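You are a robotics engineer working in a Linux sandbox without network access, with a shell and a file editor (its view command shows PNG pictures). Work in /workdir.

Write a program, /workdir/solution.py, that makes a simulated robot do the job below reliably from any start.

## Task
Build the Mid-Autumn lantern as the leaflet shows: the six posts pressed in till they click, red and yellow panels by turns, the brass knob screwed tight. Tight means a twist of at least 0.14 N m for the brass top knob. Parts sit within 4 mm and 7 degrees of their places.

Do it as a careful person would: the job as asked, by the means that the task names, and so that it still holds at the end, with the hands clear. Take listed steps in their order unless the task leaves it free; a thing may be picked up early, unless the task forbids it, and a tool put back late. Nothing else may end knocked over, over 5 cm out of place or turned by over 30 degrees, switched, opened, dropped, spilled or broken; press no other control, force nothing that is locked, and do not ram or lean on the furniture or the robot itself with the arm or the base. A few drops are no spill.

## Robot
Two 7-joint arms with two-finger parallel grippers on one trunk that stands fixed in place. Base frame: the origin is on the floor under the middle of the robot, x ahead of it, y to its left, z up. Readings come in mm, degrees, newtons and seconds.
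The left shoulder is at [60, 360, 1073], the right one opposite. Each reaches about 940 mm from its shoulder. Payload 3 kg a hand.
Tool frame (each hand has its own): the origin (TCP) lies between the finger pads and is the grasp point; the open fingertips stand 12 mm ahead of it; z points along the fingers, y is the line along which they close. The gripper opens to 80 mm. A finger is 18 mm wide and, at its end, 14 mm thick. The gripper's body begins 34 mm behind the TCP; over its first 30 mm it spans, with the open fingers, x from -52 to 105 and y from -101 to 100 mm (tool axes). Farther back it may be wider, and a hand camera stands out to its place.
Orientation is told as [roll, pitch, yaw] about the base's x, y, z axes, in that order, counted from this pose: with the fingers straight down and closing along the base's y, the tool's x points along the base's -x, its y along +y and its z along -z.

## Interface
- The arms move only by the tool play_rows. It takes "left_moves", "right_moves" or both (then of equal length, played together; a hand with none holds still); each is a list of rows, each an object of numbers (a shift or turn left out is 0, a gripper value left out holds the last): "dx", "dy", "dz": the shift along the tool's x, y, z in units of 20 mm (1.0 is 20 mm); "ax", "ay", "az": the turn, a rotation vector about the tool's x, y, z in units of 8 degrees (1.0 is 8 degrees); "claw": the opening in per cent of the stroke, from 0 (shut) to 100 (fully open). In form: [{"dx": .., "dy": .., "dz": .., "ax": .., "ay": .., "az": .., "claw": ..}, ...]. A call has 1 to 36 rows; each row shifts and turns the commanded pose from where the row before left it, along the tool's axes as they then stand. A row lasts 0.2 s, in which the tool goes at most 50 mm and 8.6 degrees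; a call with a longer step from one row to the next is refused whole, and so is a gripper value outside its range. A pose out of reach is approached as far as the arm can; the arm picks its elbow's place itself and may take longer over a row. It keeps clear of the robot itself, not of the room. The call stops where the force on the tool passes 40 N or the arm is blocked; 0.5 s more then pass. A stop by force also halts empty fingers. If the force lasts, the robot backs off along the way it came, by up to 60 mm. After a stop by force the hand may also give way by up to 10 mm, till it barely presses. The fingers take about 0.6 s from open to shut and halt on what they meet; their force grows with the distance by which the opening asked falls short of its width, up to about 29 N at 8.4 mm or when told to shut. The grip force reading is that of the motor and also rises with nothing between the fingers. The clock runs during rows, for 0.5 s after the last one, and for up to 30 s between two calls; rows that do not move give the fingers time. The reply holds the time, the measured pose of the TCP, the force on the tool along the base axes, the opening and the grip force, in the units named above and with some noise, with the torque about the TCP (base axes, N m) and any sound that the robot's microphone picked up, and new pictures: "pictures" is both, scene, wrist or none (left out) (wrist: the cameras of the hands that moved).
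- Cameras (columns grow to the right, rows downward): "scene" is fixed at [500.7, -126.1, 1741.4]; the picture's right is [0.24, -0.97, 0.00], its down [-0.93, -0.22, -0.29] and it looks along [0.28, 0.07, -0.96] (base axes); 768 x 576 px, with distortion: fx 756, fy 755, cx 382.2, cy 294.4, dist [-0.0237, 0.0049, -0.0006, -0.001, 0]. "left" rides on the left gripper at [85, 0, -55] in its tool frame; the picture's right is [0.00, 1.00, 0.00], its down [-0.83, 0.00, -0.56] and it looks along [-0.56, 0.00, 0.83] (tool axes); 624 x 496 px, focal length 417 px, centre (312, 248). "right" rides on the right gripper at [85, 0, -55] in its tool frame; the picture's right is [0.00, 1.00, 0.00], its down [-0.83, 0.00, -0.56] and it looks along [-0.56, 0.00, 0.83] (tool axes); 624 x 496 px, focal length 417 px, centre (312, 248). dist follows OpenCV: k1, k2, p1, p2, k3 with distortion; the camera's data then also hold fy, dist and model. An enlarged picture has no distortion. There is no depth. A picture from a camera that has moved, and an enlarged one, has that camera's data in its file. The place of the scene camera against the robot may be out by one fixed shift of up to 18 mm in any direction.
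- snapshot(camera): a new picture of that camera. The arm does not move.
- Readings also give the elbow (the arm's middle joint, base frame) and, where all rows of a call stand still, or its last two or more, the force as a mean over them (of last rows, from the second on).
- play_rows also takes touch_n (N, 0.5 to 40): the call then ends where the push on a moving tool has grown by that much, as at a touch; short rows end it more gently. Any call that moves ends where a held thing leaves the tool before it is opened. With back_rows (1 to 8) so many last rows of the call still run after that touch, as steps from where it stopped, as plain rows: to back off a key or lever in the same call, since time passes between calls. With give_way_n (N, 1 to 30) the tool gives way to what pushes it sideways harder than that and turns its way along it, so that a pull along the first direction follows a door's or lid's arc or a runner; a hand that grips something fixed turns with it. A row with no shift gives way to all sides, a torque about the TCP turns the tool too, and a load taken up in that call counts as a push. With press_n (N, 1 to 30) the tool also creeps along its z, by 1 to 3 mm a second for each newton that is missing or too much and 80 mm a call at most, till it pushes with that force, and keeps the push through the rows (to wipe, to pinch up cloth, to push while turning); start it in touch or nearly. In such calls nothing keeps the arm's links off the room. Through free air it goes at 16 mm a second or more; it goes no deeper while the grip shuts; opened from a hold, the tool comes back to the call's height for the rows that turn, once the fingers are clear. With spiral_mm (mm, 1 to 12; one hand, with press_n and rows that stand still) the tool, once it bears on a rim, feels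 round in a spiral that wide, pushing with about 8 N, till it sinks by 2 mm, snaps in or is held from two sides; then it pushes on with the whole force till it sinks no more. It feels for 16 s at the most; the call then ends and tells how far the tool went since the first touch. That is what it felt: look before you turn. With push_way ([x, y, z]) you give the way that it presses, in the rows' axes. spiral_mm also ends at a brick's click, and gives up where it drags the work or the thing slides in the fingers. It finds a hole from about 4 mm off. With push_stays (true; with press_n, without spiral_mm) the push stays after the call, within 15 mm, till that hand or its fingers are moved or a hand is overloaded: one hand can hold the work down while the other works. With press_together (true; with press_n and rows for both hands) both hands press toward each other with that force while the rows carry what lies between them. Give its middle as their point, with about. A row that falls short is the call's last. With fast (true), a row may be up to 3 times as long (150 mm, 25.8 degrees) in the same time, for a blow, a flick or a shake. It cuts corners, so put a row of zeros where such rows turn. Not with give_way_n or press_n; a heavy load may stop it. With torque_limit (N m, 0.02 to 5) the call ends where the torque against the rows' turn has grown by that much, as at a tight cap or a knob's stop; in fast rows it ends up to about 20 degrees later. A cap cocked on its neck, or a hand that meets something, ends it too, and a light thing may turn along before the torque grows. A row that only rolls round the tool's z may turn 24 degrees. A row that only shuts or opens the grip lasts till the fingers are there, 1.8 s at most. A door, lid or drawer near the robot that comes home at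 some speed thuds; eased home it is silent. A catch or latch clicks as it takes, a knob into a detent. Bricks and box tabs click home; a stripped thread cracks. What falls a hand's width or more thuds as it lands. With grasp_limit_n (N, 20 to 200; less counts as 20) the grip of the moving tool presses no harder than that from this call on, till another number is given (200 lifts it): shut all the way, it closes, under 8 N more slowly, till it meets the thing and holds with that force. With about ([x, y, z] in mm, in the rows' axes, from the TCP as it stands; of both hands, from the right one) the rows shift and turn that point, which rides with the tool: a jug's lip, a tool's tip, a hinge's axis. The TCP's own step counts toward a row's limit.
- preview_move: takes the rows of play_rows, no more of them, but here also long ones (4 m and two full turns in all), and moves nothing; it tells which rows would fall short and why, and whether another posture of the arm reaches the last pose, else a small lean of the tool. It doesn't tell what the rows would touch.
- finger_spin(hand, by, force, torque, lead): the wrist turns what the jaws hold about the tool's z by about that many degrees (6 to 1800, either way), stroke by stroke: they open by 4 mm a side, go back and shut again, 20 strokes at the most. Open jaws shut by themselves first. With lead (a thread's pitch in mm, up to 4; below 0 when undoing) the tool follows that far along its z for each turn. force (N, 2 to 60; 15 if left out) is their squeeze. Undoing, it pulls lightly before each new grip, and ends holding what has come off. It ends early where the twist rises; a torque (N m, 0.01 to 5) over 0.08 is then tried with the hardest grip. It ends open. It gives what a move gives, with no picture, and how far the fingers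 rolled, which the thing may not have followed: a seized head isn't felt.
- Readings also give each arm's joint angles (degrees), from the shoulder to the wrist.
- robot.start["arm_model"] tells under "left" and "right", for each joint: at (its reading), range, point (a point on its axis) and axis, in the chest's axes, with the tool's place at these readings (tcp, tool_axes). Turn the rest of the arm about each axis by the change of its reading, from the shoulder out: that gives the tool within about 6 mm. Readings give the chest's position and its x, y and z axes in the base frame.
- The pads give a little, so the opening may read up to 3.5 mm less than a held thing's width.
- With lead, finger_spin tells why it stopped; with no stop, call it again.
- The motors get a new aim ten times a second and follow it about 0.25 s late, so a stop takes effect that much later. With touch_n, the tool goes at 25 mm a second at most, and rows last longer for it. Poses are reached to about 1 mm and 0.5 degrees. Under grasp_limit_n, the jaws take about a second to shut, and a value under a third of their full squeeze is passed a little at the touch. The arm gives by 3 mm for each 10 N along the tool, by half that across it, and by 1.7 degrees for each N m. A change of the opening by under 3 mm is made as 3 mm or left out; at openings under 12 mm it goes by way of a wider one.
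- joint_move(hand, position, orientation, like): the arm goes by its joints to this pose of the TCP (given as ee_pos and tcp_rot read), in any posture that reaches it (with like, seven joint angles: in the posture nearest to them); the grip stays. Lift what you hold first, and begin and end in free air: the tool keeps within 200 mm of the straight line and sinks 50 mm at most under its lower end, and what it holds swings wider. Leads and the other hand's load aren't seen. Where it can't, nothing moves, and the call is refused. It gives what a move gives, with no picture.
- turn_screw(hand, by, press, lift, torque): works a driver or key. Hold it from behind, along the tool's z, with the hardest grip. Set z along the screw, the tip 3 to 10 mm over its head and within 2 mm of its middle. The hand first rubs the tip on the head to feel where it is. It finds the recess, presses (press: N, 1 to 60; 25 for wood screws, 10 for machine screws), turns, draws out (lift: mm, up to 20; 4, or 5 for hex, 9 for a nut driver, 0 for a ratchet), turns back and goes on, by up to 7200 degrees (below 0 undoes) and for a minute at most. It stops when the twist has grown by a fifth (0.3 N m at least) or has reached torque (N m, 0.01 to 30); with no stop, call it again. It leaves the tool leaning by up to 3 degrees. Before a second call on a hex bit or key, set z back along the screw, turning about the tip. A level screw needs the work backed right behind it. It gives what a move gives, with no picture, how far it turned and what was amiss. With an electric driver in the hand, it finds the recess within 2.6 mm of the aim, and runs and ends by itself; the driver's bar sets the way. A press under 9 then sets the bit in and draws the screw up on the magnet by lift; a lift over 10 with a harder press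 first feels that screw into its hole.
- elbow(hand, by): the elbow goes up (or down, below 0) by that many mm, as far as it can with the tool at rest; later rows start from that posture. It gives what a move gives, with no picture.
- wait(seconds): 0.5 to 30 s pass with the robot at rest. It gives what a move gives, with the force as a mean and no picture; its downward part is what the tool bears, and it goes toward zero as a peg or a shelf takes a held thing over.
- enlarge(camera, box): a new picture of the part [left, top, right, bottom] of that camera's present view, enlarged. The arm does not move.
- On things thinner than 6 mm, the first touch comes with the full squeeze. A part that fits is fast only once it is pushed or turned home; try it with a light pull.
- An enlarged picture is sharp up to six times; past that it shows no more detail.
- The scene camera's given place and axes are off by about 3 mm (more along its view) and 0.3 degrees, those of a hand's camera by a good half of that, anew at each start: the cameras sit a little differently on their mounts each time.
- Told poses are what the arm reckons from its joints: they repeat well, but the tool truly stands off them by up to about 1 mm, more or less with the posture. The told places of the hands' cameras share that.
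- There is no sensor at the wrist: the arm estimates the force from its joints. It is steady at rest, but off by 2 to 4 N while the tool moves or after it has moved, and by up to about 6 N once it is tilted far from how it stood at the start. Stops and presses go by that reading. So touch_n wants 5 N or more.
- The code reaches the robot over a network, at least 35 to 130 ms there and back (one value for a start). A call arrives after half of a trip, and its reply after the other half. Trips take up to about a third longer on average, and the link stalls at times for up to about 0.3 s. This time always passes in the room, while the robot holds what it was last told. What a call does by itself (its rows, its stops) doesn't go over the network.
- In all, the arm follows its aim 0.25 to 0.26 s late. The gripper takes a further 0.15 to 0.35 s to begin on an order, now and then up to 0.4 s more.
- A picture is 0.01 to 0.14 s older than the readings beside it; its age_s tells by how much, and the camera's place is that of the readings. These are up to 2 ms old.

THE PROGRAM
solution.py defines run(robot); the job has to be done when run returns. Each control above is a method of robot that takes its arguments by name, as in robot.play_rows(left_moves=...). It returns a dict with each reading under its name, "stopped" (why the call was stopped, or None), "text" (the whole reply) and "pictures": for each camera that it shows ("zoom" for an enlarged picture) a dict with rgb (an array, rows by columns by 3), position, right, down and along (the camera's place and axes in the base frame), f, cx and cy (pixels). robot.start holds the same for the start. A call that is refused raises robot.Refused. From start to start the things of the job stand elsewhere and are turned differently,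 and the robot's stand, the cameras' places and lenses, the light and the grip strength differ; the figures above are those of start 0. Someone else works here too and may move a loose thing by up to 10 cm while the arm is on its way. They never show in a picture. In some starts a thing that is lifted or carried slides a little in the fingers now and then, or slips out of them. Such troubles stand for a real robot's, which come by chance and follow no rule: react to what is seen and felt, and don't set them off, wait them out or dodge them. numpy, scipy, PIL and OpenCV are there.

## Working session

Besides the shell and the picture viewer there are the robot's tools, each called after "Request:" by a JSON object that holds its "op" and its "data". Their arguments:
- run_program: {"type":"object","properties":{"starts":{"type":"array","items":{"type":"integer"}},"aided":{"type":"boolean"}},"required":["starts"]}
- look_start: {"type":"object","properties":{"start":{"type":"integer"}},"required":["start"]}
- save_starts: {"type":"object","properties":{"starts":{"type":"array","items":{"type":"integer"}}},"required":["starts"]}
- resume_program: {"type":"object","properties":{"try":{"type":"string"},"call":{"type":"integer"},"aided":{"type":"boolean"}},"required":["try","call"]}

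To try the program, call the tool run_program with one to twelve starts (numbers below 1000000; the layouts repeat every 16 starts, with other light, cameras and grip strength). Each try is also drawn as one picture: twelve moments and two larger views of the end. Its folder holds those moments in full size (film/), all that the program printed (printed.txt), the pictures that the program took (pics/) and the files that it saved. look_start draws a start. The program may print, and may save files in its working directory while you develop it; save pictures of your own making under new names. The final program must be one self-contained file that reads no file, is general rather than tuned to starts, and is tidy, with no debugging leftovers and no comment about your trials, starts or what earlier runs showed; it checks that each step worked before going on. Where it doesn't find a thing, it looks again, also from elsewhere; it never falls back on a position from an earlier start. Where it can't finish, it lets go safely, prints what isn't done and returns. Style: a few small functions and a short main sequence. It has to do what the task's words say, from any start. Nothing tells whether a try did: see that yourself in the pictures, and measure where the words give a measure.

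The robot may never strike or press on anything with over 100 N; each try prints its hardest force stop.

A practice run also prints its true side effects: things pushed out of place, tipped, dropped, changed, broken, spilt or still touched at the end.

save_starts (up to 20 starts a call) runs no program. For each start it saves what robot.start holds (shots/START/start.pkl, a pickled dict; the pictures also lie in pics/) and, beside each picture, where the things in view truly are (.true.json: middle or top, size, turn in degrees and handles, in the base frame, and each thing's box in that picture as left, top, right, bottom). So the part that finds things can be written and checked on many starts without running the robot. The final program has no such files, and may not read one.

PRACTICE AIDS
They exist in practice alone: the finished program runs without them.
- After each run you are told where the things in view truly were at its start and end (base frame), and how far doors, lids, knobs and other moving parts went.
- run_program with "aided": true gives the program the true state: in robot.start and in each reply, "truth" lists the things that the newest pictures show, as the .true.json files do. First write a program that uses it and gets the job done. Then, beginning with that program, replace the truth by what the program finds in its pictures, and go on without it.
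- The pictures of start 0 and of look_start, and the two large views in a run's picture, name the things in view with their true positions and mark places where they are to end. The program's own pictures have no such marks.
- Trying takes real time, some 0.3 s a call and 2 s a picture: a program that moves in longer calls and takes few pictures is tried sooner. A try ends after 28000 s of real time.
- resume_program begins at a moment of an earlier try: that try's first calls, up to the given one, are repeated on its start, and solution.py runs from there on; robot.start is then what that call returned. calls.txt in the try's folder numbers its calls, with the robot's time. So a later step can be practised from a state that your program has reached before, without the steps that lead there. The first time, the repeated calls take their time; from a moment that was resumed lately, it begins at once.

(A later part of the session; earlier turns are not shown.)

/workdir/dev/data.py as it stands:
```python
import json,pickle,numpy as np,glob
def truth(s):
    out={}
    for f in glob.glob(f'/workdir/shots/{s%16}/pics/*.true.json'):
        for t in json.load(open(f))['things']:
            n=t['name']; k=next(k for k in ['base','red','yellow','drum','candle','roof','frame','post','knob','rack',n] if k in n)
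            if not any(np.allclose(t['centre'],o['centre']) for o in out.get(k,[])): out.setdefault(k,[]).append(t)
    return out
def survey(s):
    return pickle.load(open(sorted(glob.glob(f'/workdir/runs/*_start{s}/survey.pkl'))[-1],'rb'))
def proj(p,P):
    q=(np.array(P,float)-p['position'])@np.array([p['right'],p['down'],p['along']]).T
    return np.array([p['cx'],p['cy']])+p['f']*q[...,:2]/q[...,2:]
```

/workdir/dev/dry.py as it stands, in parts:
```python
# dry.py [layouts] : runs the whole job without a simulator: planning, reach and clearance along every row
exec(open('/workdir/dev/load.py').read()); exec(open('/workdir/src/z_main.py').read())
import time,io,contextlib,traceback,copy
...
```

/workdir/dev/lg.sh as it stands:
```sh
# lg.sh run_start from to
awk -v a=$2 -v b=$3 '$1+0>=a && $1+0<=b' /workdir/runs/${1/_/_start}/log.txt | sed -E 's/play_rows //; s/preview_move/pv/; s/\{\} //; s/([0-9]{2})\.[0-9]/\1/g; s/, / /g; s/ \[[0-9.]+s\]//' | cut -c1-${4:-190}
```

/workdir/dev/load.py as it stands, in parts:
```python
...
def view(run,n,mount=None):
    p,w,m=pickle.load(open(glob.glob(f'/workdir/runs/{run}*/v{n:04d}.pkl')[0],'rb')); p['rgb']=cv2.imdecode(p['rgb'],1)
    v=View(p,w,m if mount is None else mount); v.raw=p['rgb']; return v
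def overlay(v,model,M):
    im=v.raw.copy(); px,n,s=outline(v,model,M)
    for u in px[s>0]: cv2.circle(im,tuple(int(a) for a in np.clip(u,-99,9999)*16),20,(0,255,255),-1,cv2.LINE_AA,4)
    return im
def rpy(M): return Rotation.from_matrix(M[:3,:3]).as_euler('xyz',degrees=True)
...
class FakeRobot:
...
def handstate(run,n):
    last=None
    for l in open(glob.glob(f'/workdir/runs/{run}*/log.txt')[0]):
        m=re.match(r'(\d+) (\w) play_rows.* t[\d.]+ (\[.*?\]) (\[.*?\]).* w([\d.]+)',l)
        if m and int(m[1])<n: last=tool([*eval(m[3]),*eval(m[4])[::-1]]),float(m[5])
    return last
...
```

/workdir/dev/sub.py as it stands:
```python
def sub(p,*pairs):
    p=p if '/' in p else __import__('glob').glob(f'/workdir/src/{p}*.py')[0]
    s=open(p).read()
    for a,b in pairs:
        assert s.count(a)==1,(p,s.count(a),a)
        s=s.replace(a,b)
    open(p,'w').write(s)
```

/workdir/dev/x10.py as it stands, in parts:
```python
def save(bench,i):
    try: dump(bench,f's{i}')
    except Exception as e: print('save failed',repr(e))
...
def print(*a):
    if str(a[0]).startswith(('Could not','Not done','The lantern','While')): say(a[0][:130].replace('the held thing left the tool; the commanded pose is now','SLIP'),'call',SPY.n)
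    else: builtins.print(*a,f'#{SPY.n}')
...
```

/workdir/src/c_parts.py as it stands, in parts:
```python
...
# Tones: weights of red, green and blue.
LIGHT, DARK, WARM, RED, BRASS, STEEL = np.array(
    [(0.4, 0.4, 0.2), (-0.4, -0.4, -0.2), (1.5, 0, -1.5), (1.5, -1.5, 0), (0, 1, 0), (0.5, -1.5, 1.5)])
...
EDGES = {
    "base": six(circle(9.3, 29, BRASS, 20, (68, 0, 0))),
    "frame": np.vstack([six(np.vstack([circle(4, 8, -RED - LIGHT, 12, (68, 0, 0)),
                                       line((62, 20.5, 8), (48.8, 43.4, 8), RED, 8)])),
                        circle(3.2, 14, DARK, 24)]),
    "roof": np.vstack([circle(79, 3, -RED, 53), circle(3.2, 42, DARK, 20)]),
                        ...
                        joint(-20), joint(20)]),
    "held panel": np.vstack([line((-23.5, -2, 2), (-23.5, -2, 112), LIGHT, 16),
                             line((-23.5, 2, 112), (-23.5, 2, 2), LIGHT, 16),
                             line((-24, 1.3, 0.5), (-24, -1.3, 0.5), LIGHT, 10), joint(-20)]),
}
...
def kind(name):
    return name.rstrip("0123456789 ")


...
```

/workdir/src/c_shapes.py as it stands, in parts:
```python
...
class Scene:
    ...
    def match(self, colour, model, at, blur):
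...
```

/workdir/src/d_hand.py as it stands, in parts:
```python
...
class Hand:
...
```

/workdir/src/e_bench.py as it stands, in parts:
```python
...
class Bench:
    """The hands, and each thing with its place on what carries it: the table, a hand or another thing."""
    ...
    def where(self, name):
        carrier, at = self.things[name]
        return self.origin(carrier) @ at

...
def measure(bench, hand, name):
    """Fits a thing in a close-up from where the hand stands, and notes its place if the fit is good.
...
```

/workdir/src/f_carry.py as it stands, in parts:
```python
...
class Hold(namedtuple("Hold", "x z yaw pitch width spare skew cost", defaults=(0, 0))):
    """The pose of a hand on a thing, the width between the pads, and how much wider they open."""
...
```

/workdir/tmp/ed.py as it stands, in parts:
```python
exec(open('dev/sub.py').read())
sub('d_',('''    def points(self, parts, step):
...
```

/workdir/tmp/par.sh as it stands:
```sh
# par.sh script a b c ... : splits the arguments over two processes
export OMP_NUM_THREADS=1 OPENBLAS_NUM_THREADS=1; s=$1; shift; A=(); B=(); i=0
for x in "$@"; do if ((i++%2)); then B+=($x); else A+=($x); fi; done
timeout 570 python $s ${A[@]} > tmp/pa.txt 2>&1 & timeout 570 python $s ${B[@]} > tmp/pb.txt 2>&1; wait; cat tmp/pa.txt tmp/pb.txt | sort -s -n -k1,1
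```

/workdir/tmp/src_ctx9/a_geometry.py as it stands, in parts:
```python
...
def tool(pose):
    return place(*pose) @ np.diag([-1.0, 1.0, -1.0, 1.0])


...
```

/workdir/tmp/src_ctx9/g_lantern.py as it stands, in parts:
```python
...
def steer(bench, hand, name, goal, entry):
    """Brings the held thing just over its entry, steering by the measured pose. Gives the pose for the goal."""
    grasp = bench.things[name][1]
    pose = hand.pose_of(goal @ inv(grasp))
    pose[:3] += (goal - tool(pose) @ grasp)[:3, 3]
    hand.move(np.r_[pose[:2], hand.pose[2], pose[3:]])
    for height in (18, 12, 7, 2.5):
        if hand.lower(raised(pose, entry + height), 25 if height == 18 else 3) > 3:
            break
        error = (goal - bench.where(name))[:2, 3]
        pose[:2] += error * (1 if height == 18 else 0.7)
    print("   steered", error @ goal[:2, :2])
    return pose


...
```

View /workdir/tmp/m.png

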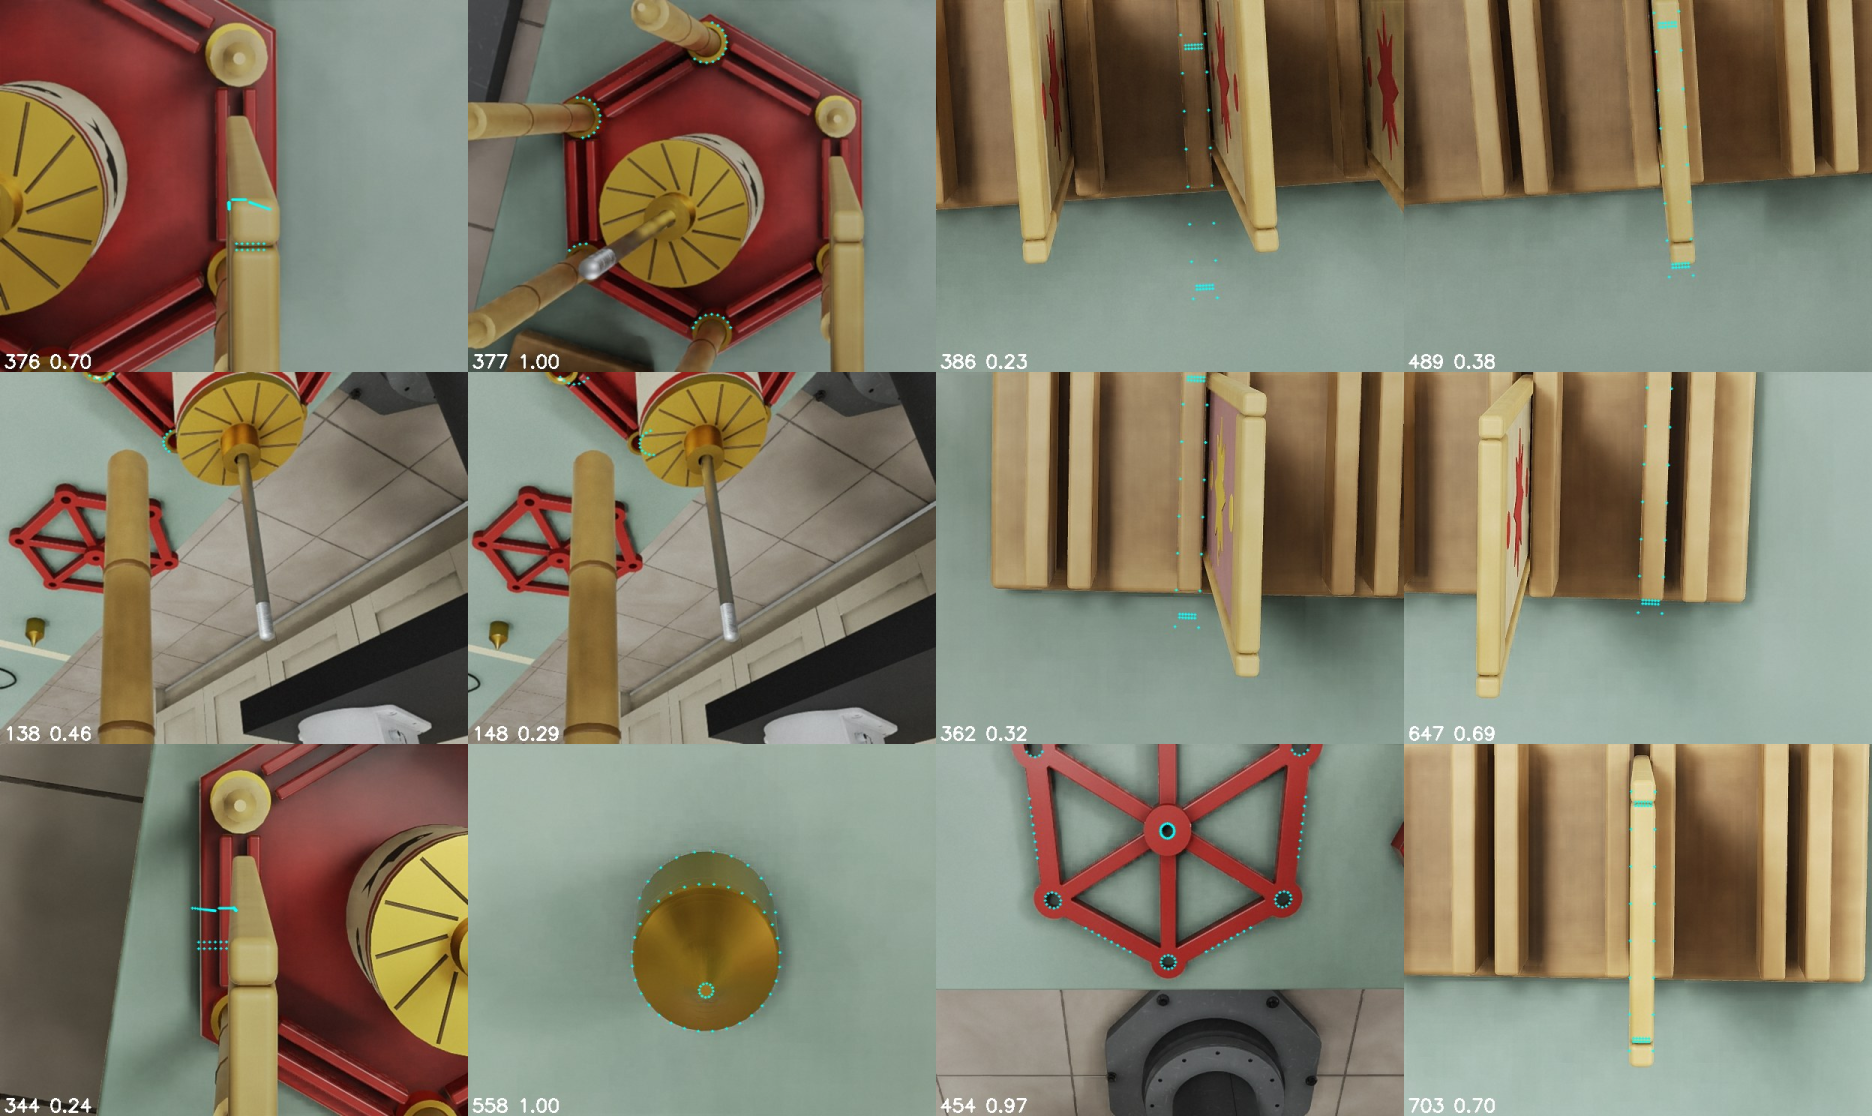

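```bash
cd /workdir && for s in 93 96; do echo "## $s"; grep -E "rack|plan panel|located panel|Could" -A0 runs/049_start$s/full.txt | grep -v '^--' | sed -E 's/ +/ /g' | cut -c1-130; grep -A1 "plan panel" runs/049_start$s/full.txt | grep measured; done
```

```text
## 93
post rack [ 766.9 -263.7] 0.9136841957010345 #14
panel rack [ 659.4 -210. ] 0.8038084556463959 #14
plan panel 0 right [ 9.5 117.5 0. 30. 3.2 8. 0. 0. ] [7.9, 3.7] [ 645.11 -115.6 849.5 182.9 30. 0. ] [694.02 20.17 853.77 -72.27 3
plan panel 1 right [ 12. 117.5 0. 25. 3.2 8. 0. 0. ] [8.5, 4.0] [ 646.45 -191.63 849.5 182.9 25. 0. ] [584.21 41.87 853.77 227.78 
plan panel 2 right [ 9.5 117.5 0. 30. 3.2 8. 0. 0. ] [7.9, 4.3] [ 647.03 -153.55 849.5 182.9 30. 0. ] [613.89 -44.74 853.77 167.73
plan panel 3 right [ 9.5 117.5 0. 30. 3.2 8. 0. 0. ] [7.7, 4.3] [ 652.8 -267.41 849.5 182.9 30. 0. ] [638.31 70.89 853.77 167.81 3
Could not slide in panel 4: the panel is not where it should be. call 386
 again panel rack 0.66 0.71 [ 665. -218.8] 10 #401
 again post rack 0.62 0.65 [ 703.2 -340. ] 99 #401
 located panel 3 0.68 [ 674.75 -276.26 791.86] tilt 2 heading -67 #434
plan panel 3 right [ 12. 117.5 0. 25. 3.2 8. 0. 0. ] [2.1, 4.0] [ 687.49 -276.89 851.2 6.9 25.57 2.09] [635.87 71.42 853.77 167.81
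plan panel 4 right [ 12. 117.5 0. 25. 3.2 8. 0. 0. ] [8.5, 3.7] [ 652.22 -305.49 849.5 182.9 25. 0. ] [582.95 -18.38 853.77 -72.33
plan panel 5 right [ 12. 117.5 0. 25. 3.2 8. 0. 0. ] [8.5, 3.8] [ 648.38 -229.58 849.5 182.9 25. 0. ] [670.98 -37.45 853.77 227.59
Could not slide in panel 6: the fingers met something on the way down. call 493
 again panel rack 0.7 0.71 [ 663.7 -213.7] 6 #510
 again post rack 0.61 0.63 [ 761.9 -289.4] 26 #510
 located panel 5 0.69 [ 670.41 -234.67 792.24] tilt 2 heading -70 #543
plan panel 5 right [ 9.5 117.5 0. 30. 3.2 8. 0. 0. ] [7.4, 3.7] [ 661.81 -238.03 851.78 185.69 29.45 -2.53] [672.67 -35.6 853.77 2
   measured panel 0 0.52 [-2.84  2.32  0.  ] #311
   measured panel 1 0.95 [-7.41  7.26  0.  ] #337
   measured panel 2 0.92 [-5.13 10.17  0.  ] #361
   measured panel 3 0.22 [-2.39  2.86  0.  ] #386
   measured panel 3 0.95 [ 0.22 -0.5   0.  ] #438
   measured panel 4 0.48 [-6.35  4.9   0.  ] #463
   measured panel 5 0.38 [-5.73  4.67  0.  ] #489
   measured panel 5 0.9 [ 0.02  1.28 -0.  ] #547
## 96
post rack [ 758.2 -305.6] 0.9332822236147045 #14
panel rack [ 640. -189.4] 0.7650842479965403 #14
plan panel 0 right [ 12. 117.5 0. 25. 3.2 8. 0. 0. ] [8.6, 3.7] [610.57 -98.28 849.5 190.7 25. 0. ] [632.7 99.55 853.6 169.12 25. 
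plan panel 1 right [ 9.5 117.5 0. 30. 3.2 8. 0. 0. ] [7.7, 3.8] [ 627.14 -172.49 849.5 190.7 30. 0. ] [580.28 10.92 853.6 -70.75 3
plan panel 2 right [ 9.5 117.5 0. 30. 3.2 8. 0. 0. ] [7.8, 4.3] [ 620.08 -135.15 849.5 190.7 30. 0. ] [671.08 -6.02 853.6 229.23 3
Could not slide in panel 3: the fingers met something on the way down. call 366
 again panel rack 0.71 0.76 [ 640. -199.4] 10 #382
 again post rack 0.6 0.64 [ 671.4 -317.4] 88 #382
 located panel 2 0.67 [ 633.95 -142.81 791.49] tilt 178 heading 103 #415
plan panel 2 left [ 12. 117.5 0. 25. 3.2 8. 0. 0. ] [7.7, 3.8] [ 622.57 -146.78 850.98 -172.01 24.85 -2.29] [ 669.45 -7.91 853.6 -
plan panel 3 left [ 9.5 117.5 0. 30. 3.2 8. 0. 0. ] [6.8, 4.4] [ 634.19 -209.83 849.5 -169.3 30. 0. ] [ 581.92 71. 853.6 -130.69 3
Could not slide in panel 4: the panel is not where it should be. call 444
 again panel rack 0.68 0.74 [ 639.4 -198.2] 9 #461
 again post rack 0.57 0.67 [ 675.1 -316.3] 84 #461
 located panel 3 0.68 [ 645.8 -218.07 792.78] tilt 177 heading 103 #495
plan panel 3 right [ 12. 117.5 0. 25. 3.2 8. 0. 0. ] [1.7, 4.2] [ 634.58 -222.63 852.26 188.26 24.8 -2.82] [580.29 69.11 853.6 229
plan panel 4 right [ 12. 117.5 0. 25. 3.2 8. 0. 0. ] [8.4, 3.9] [ 638.79 -247.64 849.5 190.7 25. 0. ] [610.08 -16.22 853.6 169.27 
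Could not slide in panel 5: the panel is not where it should be. call 524
 again panel rack 0.67 0.72 [ 640. -199.4] 10 #539
 again post rack 0.59 0.65 [ 670.7 -311.9] 88 #539
 located panel 4 0.71 [ 656.51 -292.38 792.77] tilt 0 heading 0 #572
plan panel 4 right [-12.74 58. 90. -48. 47. 14. 0. 3. ] [3.8, 6.6] [ 658.33 -304.99 792.77 98.25 -48. -0. ] [ 622. -380. 734.74 -1
 located panel 4 0.8 [ 623.51 -377.95 722. ] tilt 90 heading 60 #603
plan panel 4 right [-11.72 15. 90. -75. 47. 14. 0. 3. ] [9.7, 7.7] [ 602.06 -415.22 733.72 60.08 15. -0. ] [ 680. 41.33 1018.99 90
plan panel 4 left [ 9.5 117.5 0. 30. 3.2 8. 0. 0. ] [-0.1, 3.7] [ 672.91 119.21 1087.79 -159.04 21.54 45.88] [ 612.54 -16.69 853.6
plan panel 5 right [ 12. 117.5 0. 25. 3.2 8. 0. 0. ] [8.4, 2.8] [ 645.85 -284.98 849.5 190.7 25. 0. ] [692.41 47.74 853.6 -70.69 2
Could not slide in panel 6: it is not between the fingers. call 651
 again panel rack 0.65 0.7 [ 639.4 -198.7] 9 #666
 again post rack 0.59 0.66 [ 672. -318.1] 87 #666
 located panel 5 0.68 [ 651.65 -255.52 787.91] tilt 3 heading -87 #699
plan panel 5 right [ 9.5 117.5 0. 30. 3.2 8. 0. 0. ] [7.0, 2.5] [ 642.43 -259.93 847.29 187.89 30.28 -3.16] [691.58 50.1 853.6 -70
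Could not slide in panel 6: the right arm did not get there: stopped in row 3 (right hand): the force on the tool passed its limit
 again panel rack 0.59 0.7 [ 655.6 -203.2] 21 #734
 again post rack 0.57 0.69 [ 717.6 -317.5] 42 #734
 located panel 5 0.81 [ 674.83 -274.09 774.87] tilt 129 heading 106 #751
plan panel 5 right [ 12. 117.5 0. 25. 3.2 8. 0. 0. ] [-1.2, 2.8] [ 676.32 -321.87 812.27 177.33 16.64 -53.89] [692.41 47.74 853.6 
   measured panel 0 0.95 [-1.77  4.66  0.  ] #312
   measured panel 1 0.95 [-1.26  8.69  0.  ] #336
   measured panel 2 0.32 [-8.75  2.74  0.  ] #362
   measured panel 2 1.0 [-0.08  0.1  -0.  ] #419
   measured panel 3 0.29 [-9.15  6.94  0.  ] #444
   measured panel 3 1.0 [-0.14  0.09  0.  ] #499
   measured panel 4 0.28 [-9.82  7.73  0.  ] #524
   measured panel 4 None [0. 0. 0.] #576
   measured panel 5 0.69 [-11.4    2.15   0.  ] #647
   measured panel 5 0.7 [ 0.36 -0.31  0.  ] #703
```

```bash
cd /workdir && bash dev/lg.sh 049_96 310 319; echo; bash dev/lg.sh 049_96 334 343; echo; bash dev/lg.sh 049_93 310 318; for s in 94 95 97 98 99 100 101 102 103; do echo -n "$s: "; grep -A1 "plan panel" runs/049_start$s/full.txt | sed -E 's/ +/ /g' | awk '/^plan/{split($0,a,"["); split(a[4],b," "); printf "(yaw %d) ", b[4]} /measured/{split($0,a,"["); split(a[2],b," "); printf "%s %.1f %.1f | ", $4, b[1], b[2]}'; echo; done; for s in 80 81 82 83 84 85 86 87 88 89 90 91; do echo -n "$s: "; grep -A1 "plan panel" runs/043_start$s/full.txt | sed -E 's/ +/ /g' | awk '/^plan/{split($0,a,"["); split(a[4],b," "); printf "(yaw %d) ", b[4]} /measured/{split($0,a,"["); split(a[2],b," "); printf "%s %.1f %.1f | ", $4, b[1], b[2]}'; echo; done
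```

```text
310 r pv 11 every row is in reach
311 r 33 t588 [610 -98 955] [0.2 25 -169] F[-1.5 -0.1 0.1] w25 g0.0 q[-6.3 14 30 128 -40 18 -132]  
312 r enlarge 0 {'camera': 'right' 'box': [229 203 391 332]} ['stopped' '3.85 times; it has an f cx and cy of its own']
313 r 3 t590 [610 -98 955] [0.2 25 -169] F[-1.4 -0.2 0.1] w11 g0.1 q[-6.3 14 30 128 -40 18 -132]  
314 r 5 {'touch_n': 12} t594 [612 -103 881] [0.2 24 -170] F[-1.0 -0.5 -0.4] w11 g0.0 q[1.8 23 19 125 -57 13 -117]  
315 r 4 {'touch_n': 6} t596 [612 -103 848] [0.2 24 -170] F[-1.5 -0.1 0.4] w11 g0.1 q[5.6 27 14 123 -65 11 -110]  
316 r 3 t598 [612 -103 848] [0.2 24 -171] F[-1.7 -0.5 -1.2] w3.4 g31 q[5.8 27 14 123 -65 11 -109]  
317 r 4 t599 [612 -103 874] [0.2 24 -171] F[-0.9 -0.6 -1.1] w3.4 g31 q[2.9 24 17 124 -59 13 -114]  
318 r 13 t602 [632 99 1061] [0.4 24 169] F[-1.3 -1.1 0.4] w3.4 g30 q[16 30 33 86 -43 59 -104]  
319 r 4 t604 [633 99 1006] [0.4 24 169] F[-1.5 -0.3 0.7] w3.4 g30 q[17 33 31 89 -47 54 -100]  

334 r pv 15 every row is in reach
335 r 9 t625 [626 -173 954] [0.1 30 -169] F[-2.1 -0.4 0.8] w11 g0.0 q[-16 13 29 132 -50 9.1 -131]  
336 r enlarge 0 {'camera': 'right' 'box': [229 228 390 357]} ['stopped' '3.85 times; it has an f cx and cy of its own']
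337 r 3 t626 [626 -173 954] [0.1 30 -169] F[-2.1 -0.4 0.9] w11 g0.0 q[-16 13 29 132 -50 9.2 -131]  
338 r 5 {'touch_n': 12} t630 [629 -182 881] [0.1 30 -171] F[-0.1 0.4 -0.6] w11 g0.1 q[-4.1 22 14 126 -77 5.0 -105]  
339 r 4 {'touch_n': 6} t632 [629 -181 849] [0.1 30 -171] F[-0.4 -0.1 -0.4] w11 g0.1 q[-0.7 27 10 122 -89 4.0 -93]  
340 r 3 t634 [629 -181 849] [0.0 30 -171] F[-0.2 1.5 0.2] w3.4 g31 q[-0.7 27 10 122 -89 3.9 -93]  
341 r 4 t635 [629 -182 873] [0.1 30 -171] F[-0.9 0.9 -0.6] w3.4 g31 q[-2.8 24 12 125 -80 4.6 -102]  
342 r 36 t643 [593 -39 1061] [0.0 0.3 8.1] F[-1.7 -0.3 -2.1] w3.4 g30 q[6.7 14 26 102 -7.2 65 27]  
343 r 16 t647 [580 9.5 1061] [0.0 29 -70] F[0.1 1.8 0.0] w3.4 g31 q[4.2 15 26 105 26 58 86]  

310 r 36 t573 [644 -116 954] [0.0 29 -177] F[0.1 -1.4 1.4] w25 g0.0 q[-9.6 18 30 122 -57 20 -114]  
311 r enlarge 0 {'camera': 'right' 'box': [229 228 391 356]} ['stopped' '3.85 times; it has an f cx and cy of its own']
312 r 3 t574 [644 -116 954] [0.0 29 -177] F[0.3 -1.6 1.5] w11 g0.0 q[-9.6 18 30 122 -56 20 -114]  
313 r 5 {'touch_n': 12} t578 [647 -119 881] [0.0 29 -174] F[-1.5 0.8 0.9] w11 g0.1 q[-3.9 27 22 119 -73 15 -102]  
314 r 4 {'touch_n': 6} t580 [647 -118 848] [-0.1 29 -174] F[-0.7 -0.8 0.7] w11 g0.1 q[-1.0 31 19 117 -80 14 -95]  
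315 r 3 t582 [647 -118 848] [0.0 29 -174] F[-1.0 -0.7 2.0] w3.2 g39 q[-1.0 31 19 117 -80 14 -95]  
316 r 4 t583 [647 -119 873] [-0.1 29 -174] F[0.2 1.3 -0.2] w3.2 g38 q[-3.0 28 21 119 -74 14 -101]  
317 r 36 t591 [656 -31 1061] [0.1 0.0 4.0] F[-2.2 -1.1 -1.2] w3.2 g39 q[14 25 18 86 -8.2 69 29]  
318 r 16 t595 [693 19 1062] [-0.5 30 -72] F[-1.9 0.3 -0.3] w3.2 g38 q[11 35 18 74 20 68 91]  
94: (yaw 205) 0.85 -2.1 5.6 | (yaw 205) 0.95 -1.6 0.7 | (yaw 205) 0.92 -0.3 -0.0 | (yaw 205) 0.95 0.8 -0.3 | (yaw 205) 0.92 1.5 -0.7 | (yaw 205) 0.95 1.8 0.2 | 
95: (yaw -10) 0.82 1.9 -2.3 | (yaw -10) 0.9 1.3 1.3 | (yaw 169) 0.95 -0.5 -2.0 | (yaw 169) 0.85 -0.2 -2.9 | (yaw 169) 0.88 0.2 -4.0 | (yaw 169) 0.92 0.9 -0.4 | 
97: (yaw 186) 0.88 -2.8 4.0 | (yaw 186) 0.95 -2.8 0.2 | (yaw 186) 0.95 -2.8 -0.6 | (yaw 186) 0.85 -2.8 3.9 | (yaw 186) 0.95 -2.6 3.4 | (yaw 186) 0.98 -2.7 2.9 | 
98: (yaw -21) 0.75 1.0 -1.9 | (yaw 158) 1.0 0.6 1.0 | (yaw -21) 0.9 0.6 -0.9 | (yaw 158) 0.85 1.1 -1.8 | (yaw -21) 0.88 -0.6 1.9 | (yaw -21) 0.6 -1.2 -2.1 | 
99: (yaw 162) 0.82 -1.5 3.4 | (yaw 162) 0.98 0.2 2.0 | (yaw 162) 0.98 -0.7 2.0 | (yaw 162) 0.98 1.5 2.0 | (yaw 162) 0.98 0.6 2.2 | (yaw 162) 0.92 2.0 4.2 | 
100: (yaw 160) 0.9 -2.7 -2.3 | (yaw -19) 0.78 1.8 2.0 | (yaw -19) 0.75 2.9 4.3 | (yaw 160) 1.0 -3.0 -5.9 | (yaw -19) 0.9 5.5 5.1 | (yaw 160) 1.0 -3.7 -8.8 | 
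101: (yaw 178) 0.82 -0.4 -3.1 | (yaw -1) 0.68 0.3 -0.5 | (yaw 178) 1.0 0.6 0.4 | (yaw 178) 1.0 0.1 0.5 | (yaw 178) 1.0 -1.0 3.8 | (yaw 178) 1.0 -0.5 1.9 | 
102: (yaw 162) 1.0 -2.7 -1.2 | (yaw 162) 1.0 -2.9 -0.7 | (yaw 161) 1.0 0.5 -0.8 | (yaw 162) 0.78 -2.6 -2.5 | (yaw 162) 0.8 -1.9 2.0 | (yaw 162) 0.78 -2.3 1.9 | (yaw 162) 0.92 -2.1 -1.7 | 
103: (yaw 196) 0.9 -3.1 2.6 | (yaw 196) 0.98 -2.0 0.5 | (yaw 196) 1.0 -3.3 2.1 | (yaw 196) 0.88 -3.5 3.7 | (yaw 196) 1.0 -3.1 1.9 | (yaw 196) 0.88 -3.0 2.0 | (yaw 196) 0.88 -3.1 6.2 | 
80: (yaw 189) 0.85 -0.1 -0.0 | (yaw 189) 0.82 0.0 -1.3 | (yaw 189) 0.95 1.1 3.9 | (yaw 189) 0.8 -0.4 3.1 | (yaw 189) 0.88 -0.4 2.9 | (yaw 189) 0.78 -0.3 3.2 | 
81: (yaw 186) 0.88 -1.8 3.2 | (yaw 186) 1.0 -1.8 -0.7 | (yaw 186) 0.88 -1.5 -1.2 | (yaw 186) 0.82 -1.2 3.6 | (yaw 186) 0.95 -1.7 2.3 | (yaw 186) 0.98 -1.4 2.2 | 
82: (yaw -21) 0.85 3.6 -1.8 | (yaw 158) 0.92 -2.8 -1.9 | (yaw -21) 0.85 3.3 1.4 | (yaw -21) 0.95 2.8 3.1 | (yaw 158) 0.98 -2.7 -4.6 | (yaw -21) 0.75 2.1 0.4 | 
83: (yaw 162) 0.85 -4.7 1.8 | (yaw 162) 0.88 -2.5 -2.3 | (yaw 162) 0.95 -4.0 -2.9 | (yaw 162) 0.9 -0.1 -3.5 | (yaw 162) 0.95 -1.2 -4.2 | (yaw 162) 0.82 1.4 0.2 | 
84: (yaw 160) 0.98 0.1 -5.1 | (yaw -19) 0.8 -0.2 5.0 | (yaw -19) 0.9 -0.8 4.0 | (yaw -19) 0.85 2.3 1.5 | (yaw 160) 0.88 -0.5 -2.8 | (yaw 160) 0.9 -0.6 -2.6 | 
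85: (yaw 0) 0.88 4.2 -4.7 | (yaw 180) 1.0 -1.6 0.9 | (yaw 180) 0.88 -1.9 -0.3 | (yaw 180) 1.0 -1.3 -0.3 | (yaw 180) 0.88 -0.6 4.4 | (yaw 180) 0.85 -1.0 -0.2 | 
86: (yaw 162) 0.95 -3.1 4.9 | (yaw 162) 0.98 -3.0 0.8 | (yaw 162) 0.95 -2.7 2.7 | (yaw 162) 0.98 -1.2 5.3 | (yaw 162) 1.0 -2.1 0.6 | (yaw 162) 0.95 -1.7 -0.1 | 
87: (yaw 197) 0.98 0.3 0.3 | (yaw 197) 0.85 -0.4 -0.2 | (yaw 197) 0.9 -0.9 1.6 | (yaw 197) 0.92 0.8 -0.9 | (yaw 197) 0.88 2.1 1.4 | (yaw 197) 0.82 1.8 -0.5 | 
88: (yaw 185) 0.98 -3.0 0.3 | (yaw 185) 1.0 -2.3 -0.7 | (yaw 185) 1.0 -2.6 -0.8 | (yaw 185) 0.9 -1.7 1.6 | (yaw 185) 0.9 -2.1 2.4 | (yaw 185) 1.0 -1.8 0.9 | 
89: (yaw 170) 0.92 -0.4 2.1 | (yaw 170) 0.82 -2.2 -2.5 | (yaw 170) 0.65 -1.3 -1.7 | (yaw 170) 0.95 -2.8 -3.6 | (yaw 170) 1.0 -2.3 -4.2 | (yaw 170) 0.95 -3.7 -2.2 | 
90: (yaw 18) 0.57 2.6 -0.4 | (yaw 198) 0.98 0.4 1.4 | (yaw 194) 0.82 0.6 -1.9 | (yaw 194) 0.98 3.0 2.6 | (yaw 198) 0.95 2.4 1.4 | (yaw 198) 1.0 6.6 1.3 | (yaw 194) 0.98 0.1 1.9 | (yaw 198) 0.95 7.9 6.3 | (yaw 198) 0.95 5.1 4.3 | 
91: (yaw 169) 0.92 1.0 -3.0 | (yaw 169) 0.92 0.8 -4.0 | (yaw -10) 0.82 -0.3 0.0 | (yaw 169) 0.95 0.4 1.9 | (yaw 169) 0.9 0.5 -2.2 | (yaw 169) 0.92 1.0 -2.4 | 
```

```bash
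cd /workdir && cat > dev/replay.py <<'E'
# replays measure() on the saved close-ups: events(run, kind, held) -> (run, n, name, hold, old agree)
exec(open('/workdir/dev/load.py').read())
import io,contextlib
def events(pattern, what, held):
    for f in sorted(glob.glob(f'/workdir/runs/{pattern}/full.txt')):
        run=f.split('/')[3]; stage=None
        for l in open(f):
            if m:=re.match(r'plan (\D+?(?: \d)?) (left|right) \[(.*?)\] \[.*?\] \[(.*?)\] \[(.*?)\]',l): name,side,hold,start,end=m[1],m[2],Hold(*map(float,m[3].split())),np.array(m[4].split(),float),np.array(m[5].split(),float); stage='pick'
            elif l.startswith('picked'): stage='held'
            elif (m:=re.match(r'\s+measured (\D+?(?: \d)?) ([\d.]+) \[(.*)\] #(\d+)',l)) and stage and m[1]==name:
                if kind(name)==what and stage==('held' if held else 'pick'): yield run,int(m[4]),name,side,hold,start,float(m[2]),np.array(m[3].split(),float)
                stage=None
class StillHand:
    def __init__(s,run,n,side): s.H,s.w=handstate(run,n); s.v=view(run,n); s.side=side
    def measured(s): return s.H
    def close_up(s,*a): return s.v
    def read(s,k): return s.w
    fingers=Hand.fingers
def replay(e,held):
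    run,n,name,side,hold,start,*_=e; b=Bench(FakeRobot()); h=StillHand(run,n,side); setattr(b,side,h)
    b.things[name]=(side,inv(hold.matrix)) if held else (None,tool(start)@inv(hold.matrix)); at=b.where(name)
    with contextlib.redirect_stdout(io.StringIO()): a=measure(b,h,name)
    return a,inv(at)@b.where(name),h.v,b.where(name)
E
cat > tmp/p1.py <<'E'
exec(open('dev/replay.py').read())
_f=fit; ims=[]
def fit(views,model,at,*a):
    out,ag=_f(views,model,at,*a); print('  ',ag,len(model),(inv(at)@out)[:3,3],rpy(inv(at)@out)); ims.append(overlay(views[0],model,at)[:400,200:480]); ims.append(overlay(views[0],model,out)[:400,200:480]); return out,ag
for e in [*events('049_start92','panel',True),*events('049_start102','panel',True)]:
    if e[1] in (376,344): print(e[:2],replay(e,True)[0])
Image.fromarray(np.vstack([np.hstack(ims[i:i+6]+[ims[0]*0]*(6-len(ims[i:i+6]))) for i in range(0,len(ims),6)])).save('tmp/m.png')
E
python tmp/p1.py
```

```text
('049_start92', 376) 0.6296296296296297
('049_start102', 344) 0.5925925925925926
```

View /workdir/tmp/m.png

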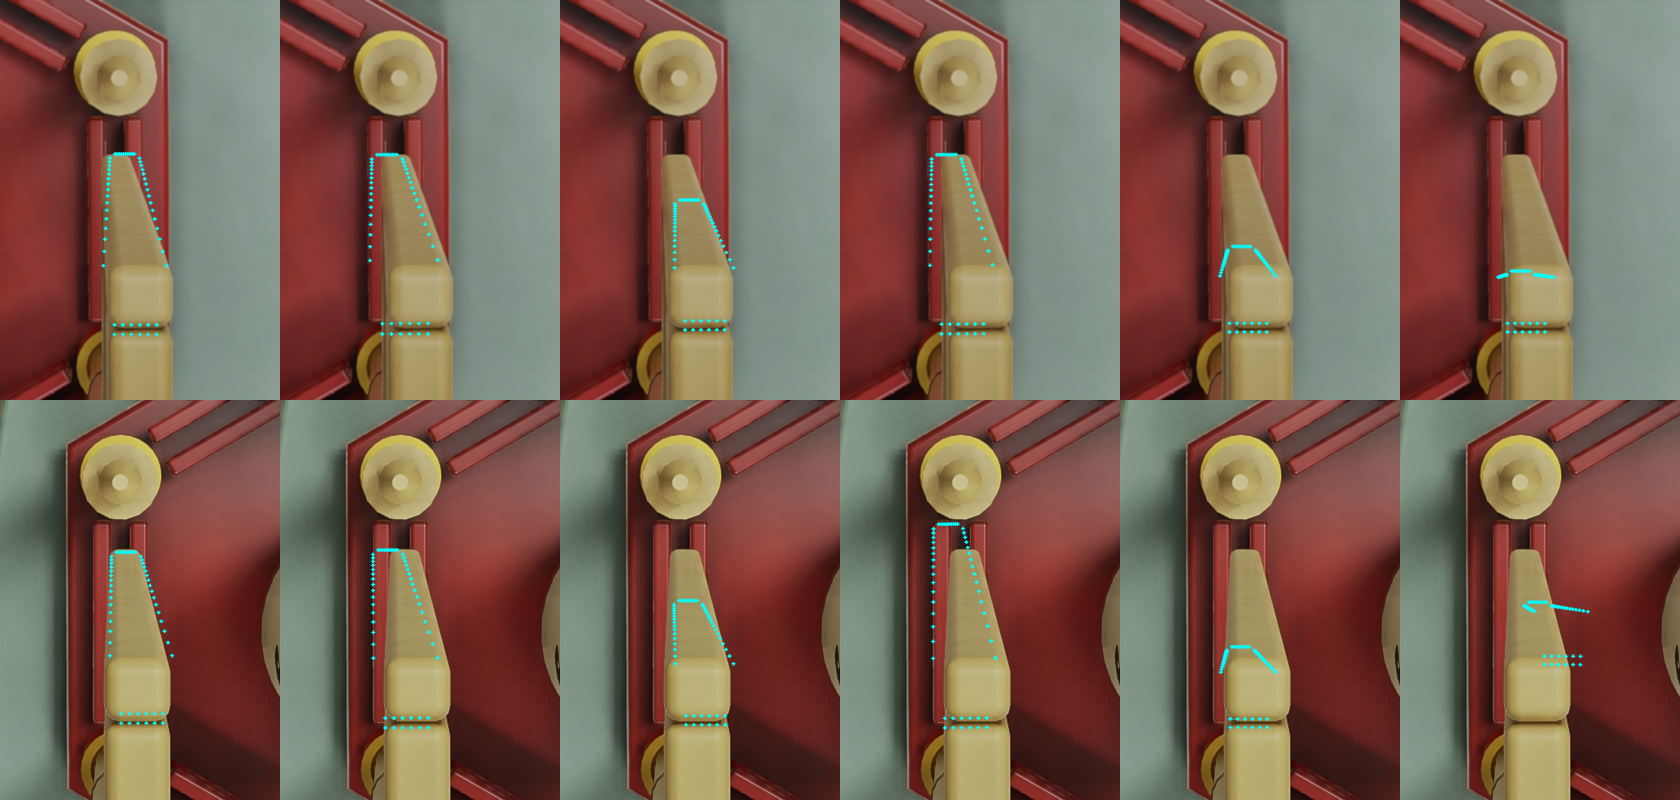

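```bash
cd /workdir && cat > tmp/p1.py <<'E'
exec(open('dev/replay.py').read())
E=[*events('049*','panel',True),*events('043*','panel',True)]
T=[LIGHT,BRASS,(0,1.5,-1.2),(-.3,1.5,-.5),(0,1.4,-.6),(-.5,1.5,0)]
for k in map(int,sys.argv[1:]):
    EDGES['held panel'][:42,7:10]=T[k]; R=[replay(e,True)[:2] for e in E]; a=np.array([r[0] for r in R]); d=np.array([r[1][:3,3] for r in R])
    print(k,T[k],len(E),a.mean().round(3),np.sort(a)[:6],d.std(0),[(E[i][0][-3:],E[i][1],round(a[i],2),d[i].round(1)) for i in np.where(norm(d,axis=1)>3.5)[0]])
E
time bash tmp/par.sh tmp/p1.py 0 1 2 3 4 5
```

```text
0 [0.4 0.4 0.2] 143 0.984 [0.59 0.63 0.74 0.81 0.85 0.87] [1.44 0.69 1.68] [('102', 495, 0.81, array([-6. , -1.1,  2.2])), ('103', 553, 1.0, array([ 4.2,  0.3, -3.3])), ('t92', 376, 0.63, array([-0.4, -2.7,  7. ])), ('t93', 472, 0.87, array([-6.2,  0.2,  0.1])), ('t98', 394, 0.96, array([-9.1, -0.3,  0.1])), ('t81', 318, 0.74, array([-0.5, -1.6,  4.6])), ('t89', 397, 1.0, array([ 2.9, -0.1, -5.6])), ('t90', 314, 1.0, array([-1. ,  0.8,  6. ])), ('t90', 395, 1.0, array([-0.7, -0.1,  4.1])), ('t90', 489, 1.0, array([-1.1,  0.8,  7.2])), ('t90', 588, 1.0, array([-1.2,  0.3,  7. ])), ('t90', 671, 1.0, array([2. , 0.1, 3.5])), ('t90', 699, 1.0, array([0.1, 0. , 5.3])), ('t90', 844, 1.0, array([ 1.4, -0.3,  4.1]))]
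1 [0. 1. 0.] 143 0.997 [0.87 0.96 0.96 0.98 0.98 0.98] [1.36 0.65 1.55] [('103', 553, 1.0, array([ 4.2,  0.3, -3.2])), ('t93', 472, 0.87, array([-6.2,  0.2, -0.1])), ('t98', 394, 0.96, array([-9.1, -0.3,  0.2])), ('t89', 397, 1.0, array([ 2.9, -0.1, -5.6])), ('t90', 314, 1.0, array([-1. ,  0.8,  6. ])), ('t90', 395, 1.0, array([-0.7, -0.1,  4.1])), ('t90', 489, 1.0, array([-1.1,  0.8,  7.2])), ('t90', 588, 1.0, array([-1.2,  0.3,  7. ])), ('t90', 671, 1.0, array([2. , 0.1, 3.7])), ('t90', 699, 1.0, array([0.1, 0. , 5.3])), ('t90', 844, 1.0, array([ 1.4, -0.3,  4.2]))]
2 (0, 1.5, -1.2) 143 0.992 [0.74 0.85 0.96 0.96 0.96 0.98] [1.41 0.64 1.61] [('103', 553, 1.0, array([ 4.2,  0.3, -3.1])), ('t93', 472, 0.74, array([-7.9,  0.2, -3.2])), ('t98', 394, 0.85, array([-9.1, -0.2,  0.6])), ('t89', 397, 1.0, array([ 2.8, -0.1, -5.5])), ('t90', 314, 1.0, array([-1. ,  0.8,  6. ])), ('t90', 395, 1.0, array([-0.7, -0.1,  4.3])), ('t90', 489, 1.0, array([-1.1,  0.8,  7.3])), ('t90', 588, 1.0, array([-1.3,  0.3,  7.1])), ('t90', 671, 0.98, array([1.9, 0.1, 4.2])), ('t90', 699, 1.0, array([0.1, 0.1, 5.3])), ('t90', 844, 1.0, array([ 1.4, -0.3,  4.6]))]
3 (-0.3, 1.5, -0.5) 143 0.995 [0.81 0.96 0.96 0.98 0.98 0.98] [1.36 0.64 1.58] [('103', 553, 1.0, array([ 4.2,  0.3, -3.1])), ('t93', 472, 0.81, array([-6.1,  0.2, -0.1])), ('t98', 394, 0.96, array([-9.1, -0.3,  0.3])), ('t89', 397, 1.0, array([ 2.9, -0.1, -5.6])), ('t90', 314, 1.0, array([-1. ,  0.8,  6. ])), ('t90', 395, 1.0, array([-0.7, -0.1,  4.2])), ('t90', 489, 1.0, array([-1.1,  0.8,  7.3])), ('t90', 588, 1.0, array([-1.2,  0.3,  7.1])), ('t90', 671, 1.0, array([1.9, 0.1, 3.9])), ('t90', 699, 0.98, array([0.1, 0.1, 5.4])), ('t90', 844, 1.0, array([ 1.4, -0.3,  4.4]))]
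4 (0, 1.4, -0.6) 143 0.995 [0.81 0.96 0.96 0.96 0.98 0.98] [1.36 0.64 1.56] [('103', 553, 1.0, array([ 4.2,  0.3, -3.2])), ('t93', 472, 0.81, array([-6.1,  0.2, -0. ])), ('t98', 394, 0.96, array([-9.1, -0.3,  0.3])), ('t89', 397, 1.0, array([ 2.9, -0.1, -5.6])), ('t90', 314, 1.0, array([-1. ,  0.8,  6. ])), ('t90', 395, 1.0, array([-0.7, -0.1,  4.2])), ('t90', 489, 1.0, array([-1.1,  0.8,  7.2])), ('t90', 588, 1.0, array([-1.2,  0.3,  7. ])), ('t90', 671, 1.0, array([1.9, 0.1, 3.7])), ('t90', 699, 1.0, array([0.1, 0.1, 5.4])), ('t90', 844, 1.0, array([ 1.4, -0.3,  4.3]))]
5 (-0.5, 1.5, 0) 143 0.996 [0.87 0.96 0.96 0.96 0.98 0.98] [1.36 0.64 1.57] [('103', 553, 1.0, array([ 4.2,  0.3, -3.1])), ('t93', 472, 0.87, array([-6.2,  0.2, -0.1])), ('t98', 394, 0.96, array([-9.1, -0.3,  0.2])), ('t89', 397, 1.0, array([ 2.9, -0.1, -5.6])), ('t90', 314, 1.0, array([-1. ,  0.8,  6. ])), ('t90', 395, 1.0, array([-0.7, -0.1,  4.1])), ('t90', 489, 1.0, array([-1.1,  0.8,  7.3])), ('t90', 588, 1.0, array([-1.2,  0.3,  7.1])), ('t90', 671, 1.0, array([1.9, 0.1, 3.8])), ('t90', 699, 0.98, array([0.1, 0. , 5.4])), ('t90', 844, 1.0, array([ 1.4, -0.3,  4.4]))]
real	0m30.431s
user	0m54.708s
sys	0m4.413s
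```

```bash
cd /workdir && python - <<'E'
exec(open('dev/sub.py').read())
sub('c_parts',
('LIGHT, DARK, WARM, RED, BRASS, STEEL','LIGHT, DARK, WARM, RED, GREEN, STEEL'),('29, BRASS, 20','29, GREEN, 20'),
('(-23.5, -2, 112), LIGHT','(-23.5, -2, 112), GREEN'),('(-23.5, 2, 2), LIGHT','(-23.5, 2, 2), GREEN'),('(-24, -1.3, 0.5), LIGHT','(-24, -1.3, 0.5), GREEN'))
sub('g_',('''    print("   steered", error @ goal[:2, :2])\n''',''))
E
cat > tmp/p2.py <<'E'
exec(open('dev/replay.py').read())
for what in ('candle','drum','post','panel','frame','roof','knob'):
  for held in (False,True):
    E=[*events('049*',what,held),*events('043*',what,held)]; a=np.array([e[6] for e in E]); d=np.array([e[7] for e in E]); o=np.argsort(a)[:4]
    print(what,held,len(E),a.mean().round(2),[f'{E[i][0][-3:]}:{E[i][1]} {a[i]}' for i in o],abs(d).max(0))
E
python tmp/p2.py; cat runs/049*/full.txt runs/043*/full.txt | grep -E "measured (base|rod)" | awk '{print $2, $3}' | sort | uniq -c | awk '$3<0.75 || $3=="None"' | tr '\n' ';' | sed -E 's/ +/ /g'
cat > tmp/p3.py <<'E'
exec(open('dev/replay.py').read())
_s=shifted
what=['panel','post'][int(sys.argv[1])]
E=[*events('049*',what,False),*events('043*',what,False)]
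R0=[replay(e,False)[:2] for e in E]
shifted=lambda v,m,a,r:_s(v,m,a,14)
R=[replay(e,False)[:2] for e in E]
for e,a,b in zip(E,R0,R):
    if norm((a[1]-b[1])[:3,3])>1 or b[0]<.6: print(sys.argv[1],what,e[0],e[1],round(a[0],2),a[1][:2,3],round(b[0],2),b[1][:2,3])
E
echo; bash tmp/par.sh tmp/p3.py 0 1
```

```text
candle False 24 0.76 ['t83:27 0.63', '103:27 0.64', 't88:27 0.65', 't87:27 0.65'] [4.74 3.9  0.  ]
candle True 24 0.81 ['t94:38 0.73', 't99:36 0.73', 't88:36 0.73', '103:36 0.78'] [1.53 1.57 4.43]
drum False 25 0.91 ['t92:51 0.67', 't97:55 0.72', 't89:53 0.78', 't84:52 0.79'] [6.96 4.26 0.  ]
drum True 24 0.97 ['t87:61 0.71', 't94:74 0.74', '103:63 0.83', 't93:61 0.98'] [0.82 1.13 2.76]
post False 146 0.94 ['101:226 0.63', '103:295 0.66', 't89:204 0.7', '101:197 0.72'] [7.86 8.55 0.  ]
post True 146 0.86 ['t80:238 0.71', '101:234 0.72', 't88:239 0.72', 't86:238 0.72'] [ 1.89  1.07 24.12]
panel False 149 0.88 ['t93:386 0.22', 't96:524 0.28', 't96:444 0.29', 't96:362 0.32'] [11.4  10.17  0.  ]
panel True 143 0.98 ['102:344 0.59', 't92:376 0.7', 't81:318 0.74', '102:495 0.81'] [16.84  2.19 10.61]
frame False 46 0.96 ['t90:76 0.77', 't87:77 0.87', '102:80 0.9', 't95:492 0.9'] [4.5  2.21 0.  ]
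frame True 23 0.91 ['t90:874 0.84', 't94:485 0.85', 't87:549 0.85', 't81:477 0.86'] [1.06 0.56 1.98]
roof False 24 0.84 ['101:541 0.51', 't99:543 0.78', 't87:566 0.78', 't93:597 0.82'] [6.65 6.8  0.  ]
roof True 23 0.85 ['t94:511 0.8', 't82:490 0.8', 't96:814 0.81', 't86:496 0.81'] [1.56 0.75 1.29]
knob False 29 1.0 ['t96:882 0.98', 't93:703 0.98', 't82:522 0.98', 't97:614 0.98'] [0.79 1.4  0.  ]
knob True 26 0.86 ['t90:1034 0.57', 't90:1164 0.61', 't84:580 0.67', 't90:980 0.68'] [1.85 0.62 1.78]
 1 base 0.11; 2 base 0.29; 1 base 0.44; 2 base 0.46; 1 base 0.48; 2 base 0.56; 1 base 0.58; 1 base 0.59; 1 base 0.61; 4 base 0.62; 1 base 0.64; 1 base 0.66; 5 base 0.67; 4 base 0.68; 1 base 0.69; 1 base 0.71; 5 base 0.72; 2 base 0.74; 149 base None; 1 rod 0.28; 1 rod 0.48; 1 rod 0.59; 1 rod 0.72;
0 panel 049_start100 417 0.72 [2.86 4.32] 0.57 [3.08 3.64]
0 panel 049_start93 311 0.52 [-2.83  2.32] 0.52 [-2.83  2.32]
0 panel 049_start93 386 0.22 [-0. -0.] 0.92 [-12.15  12.65]
0 panel 049_start93 463 0.48 [-6.35  4.89] 0.92 [-10.25   4.56]
0 panel 049_start93 489 0.38 [-0.  0.] 0.53 [-9.69  5.79]
0 panel 049_start96 362 0.32 [0. 0.] 0.95 [-2.34 12.75]
0 panel 049_start96 444 0.29 [0. 0.] 0.95 [-0.41 13.09]
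0 panel 049_start96 524 0.28 [0. 0.] 0.92 [ 1.18 13.41]
0 panel 049_start96 647 0.69 [-11.4    2.14] 0.69 [-11.19   9.35]
0 panel 043_start90 306 0.57 [ 2.58 -0.41] 0.57 [ 2.58 -0.41]
```

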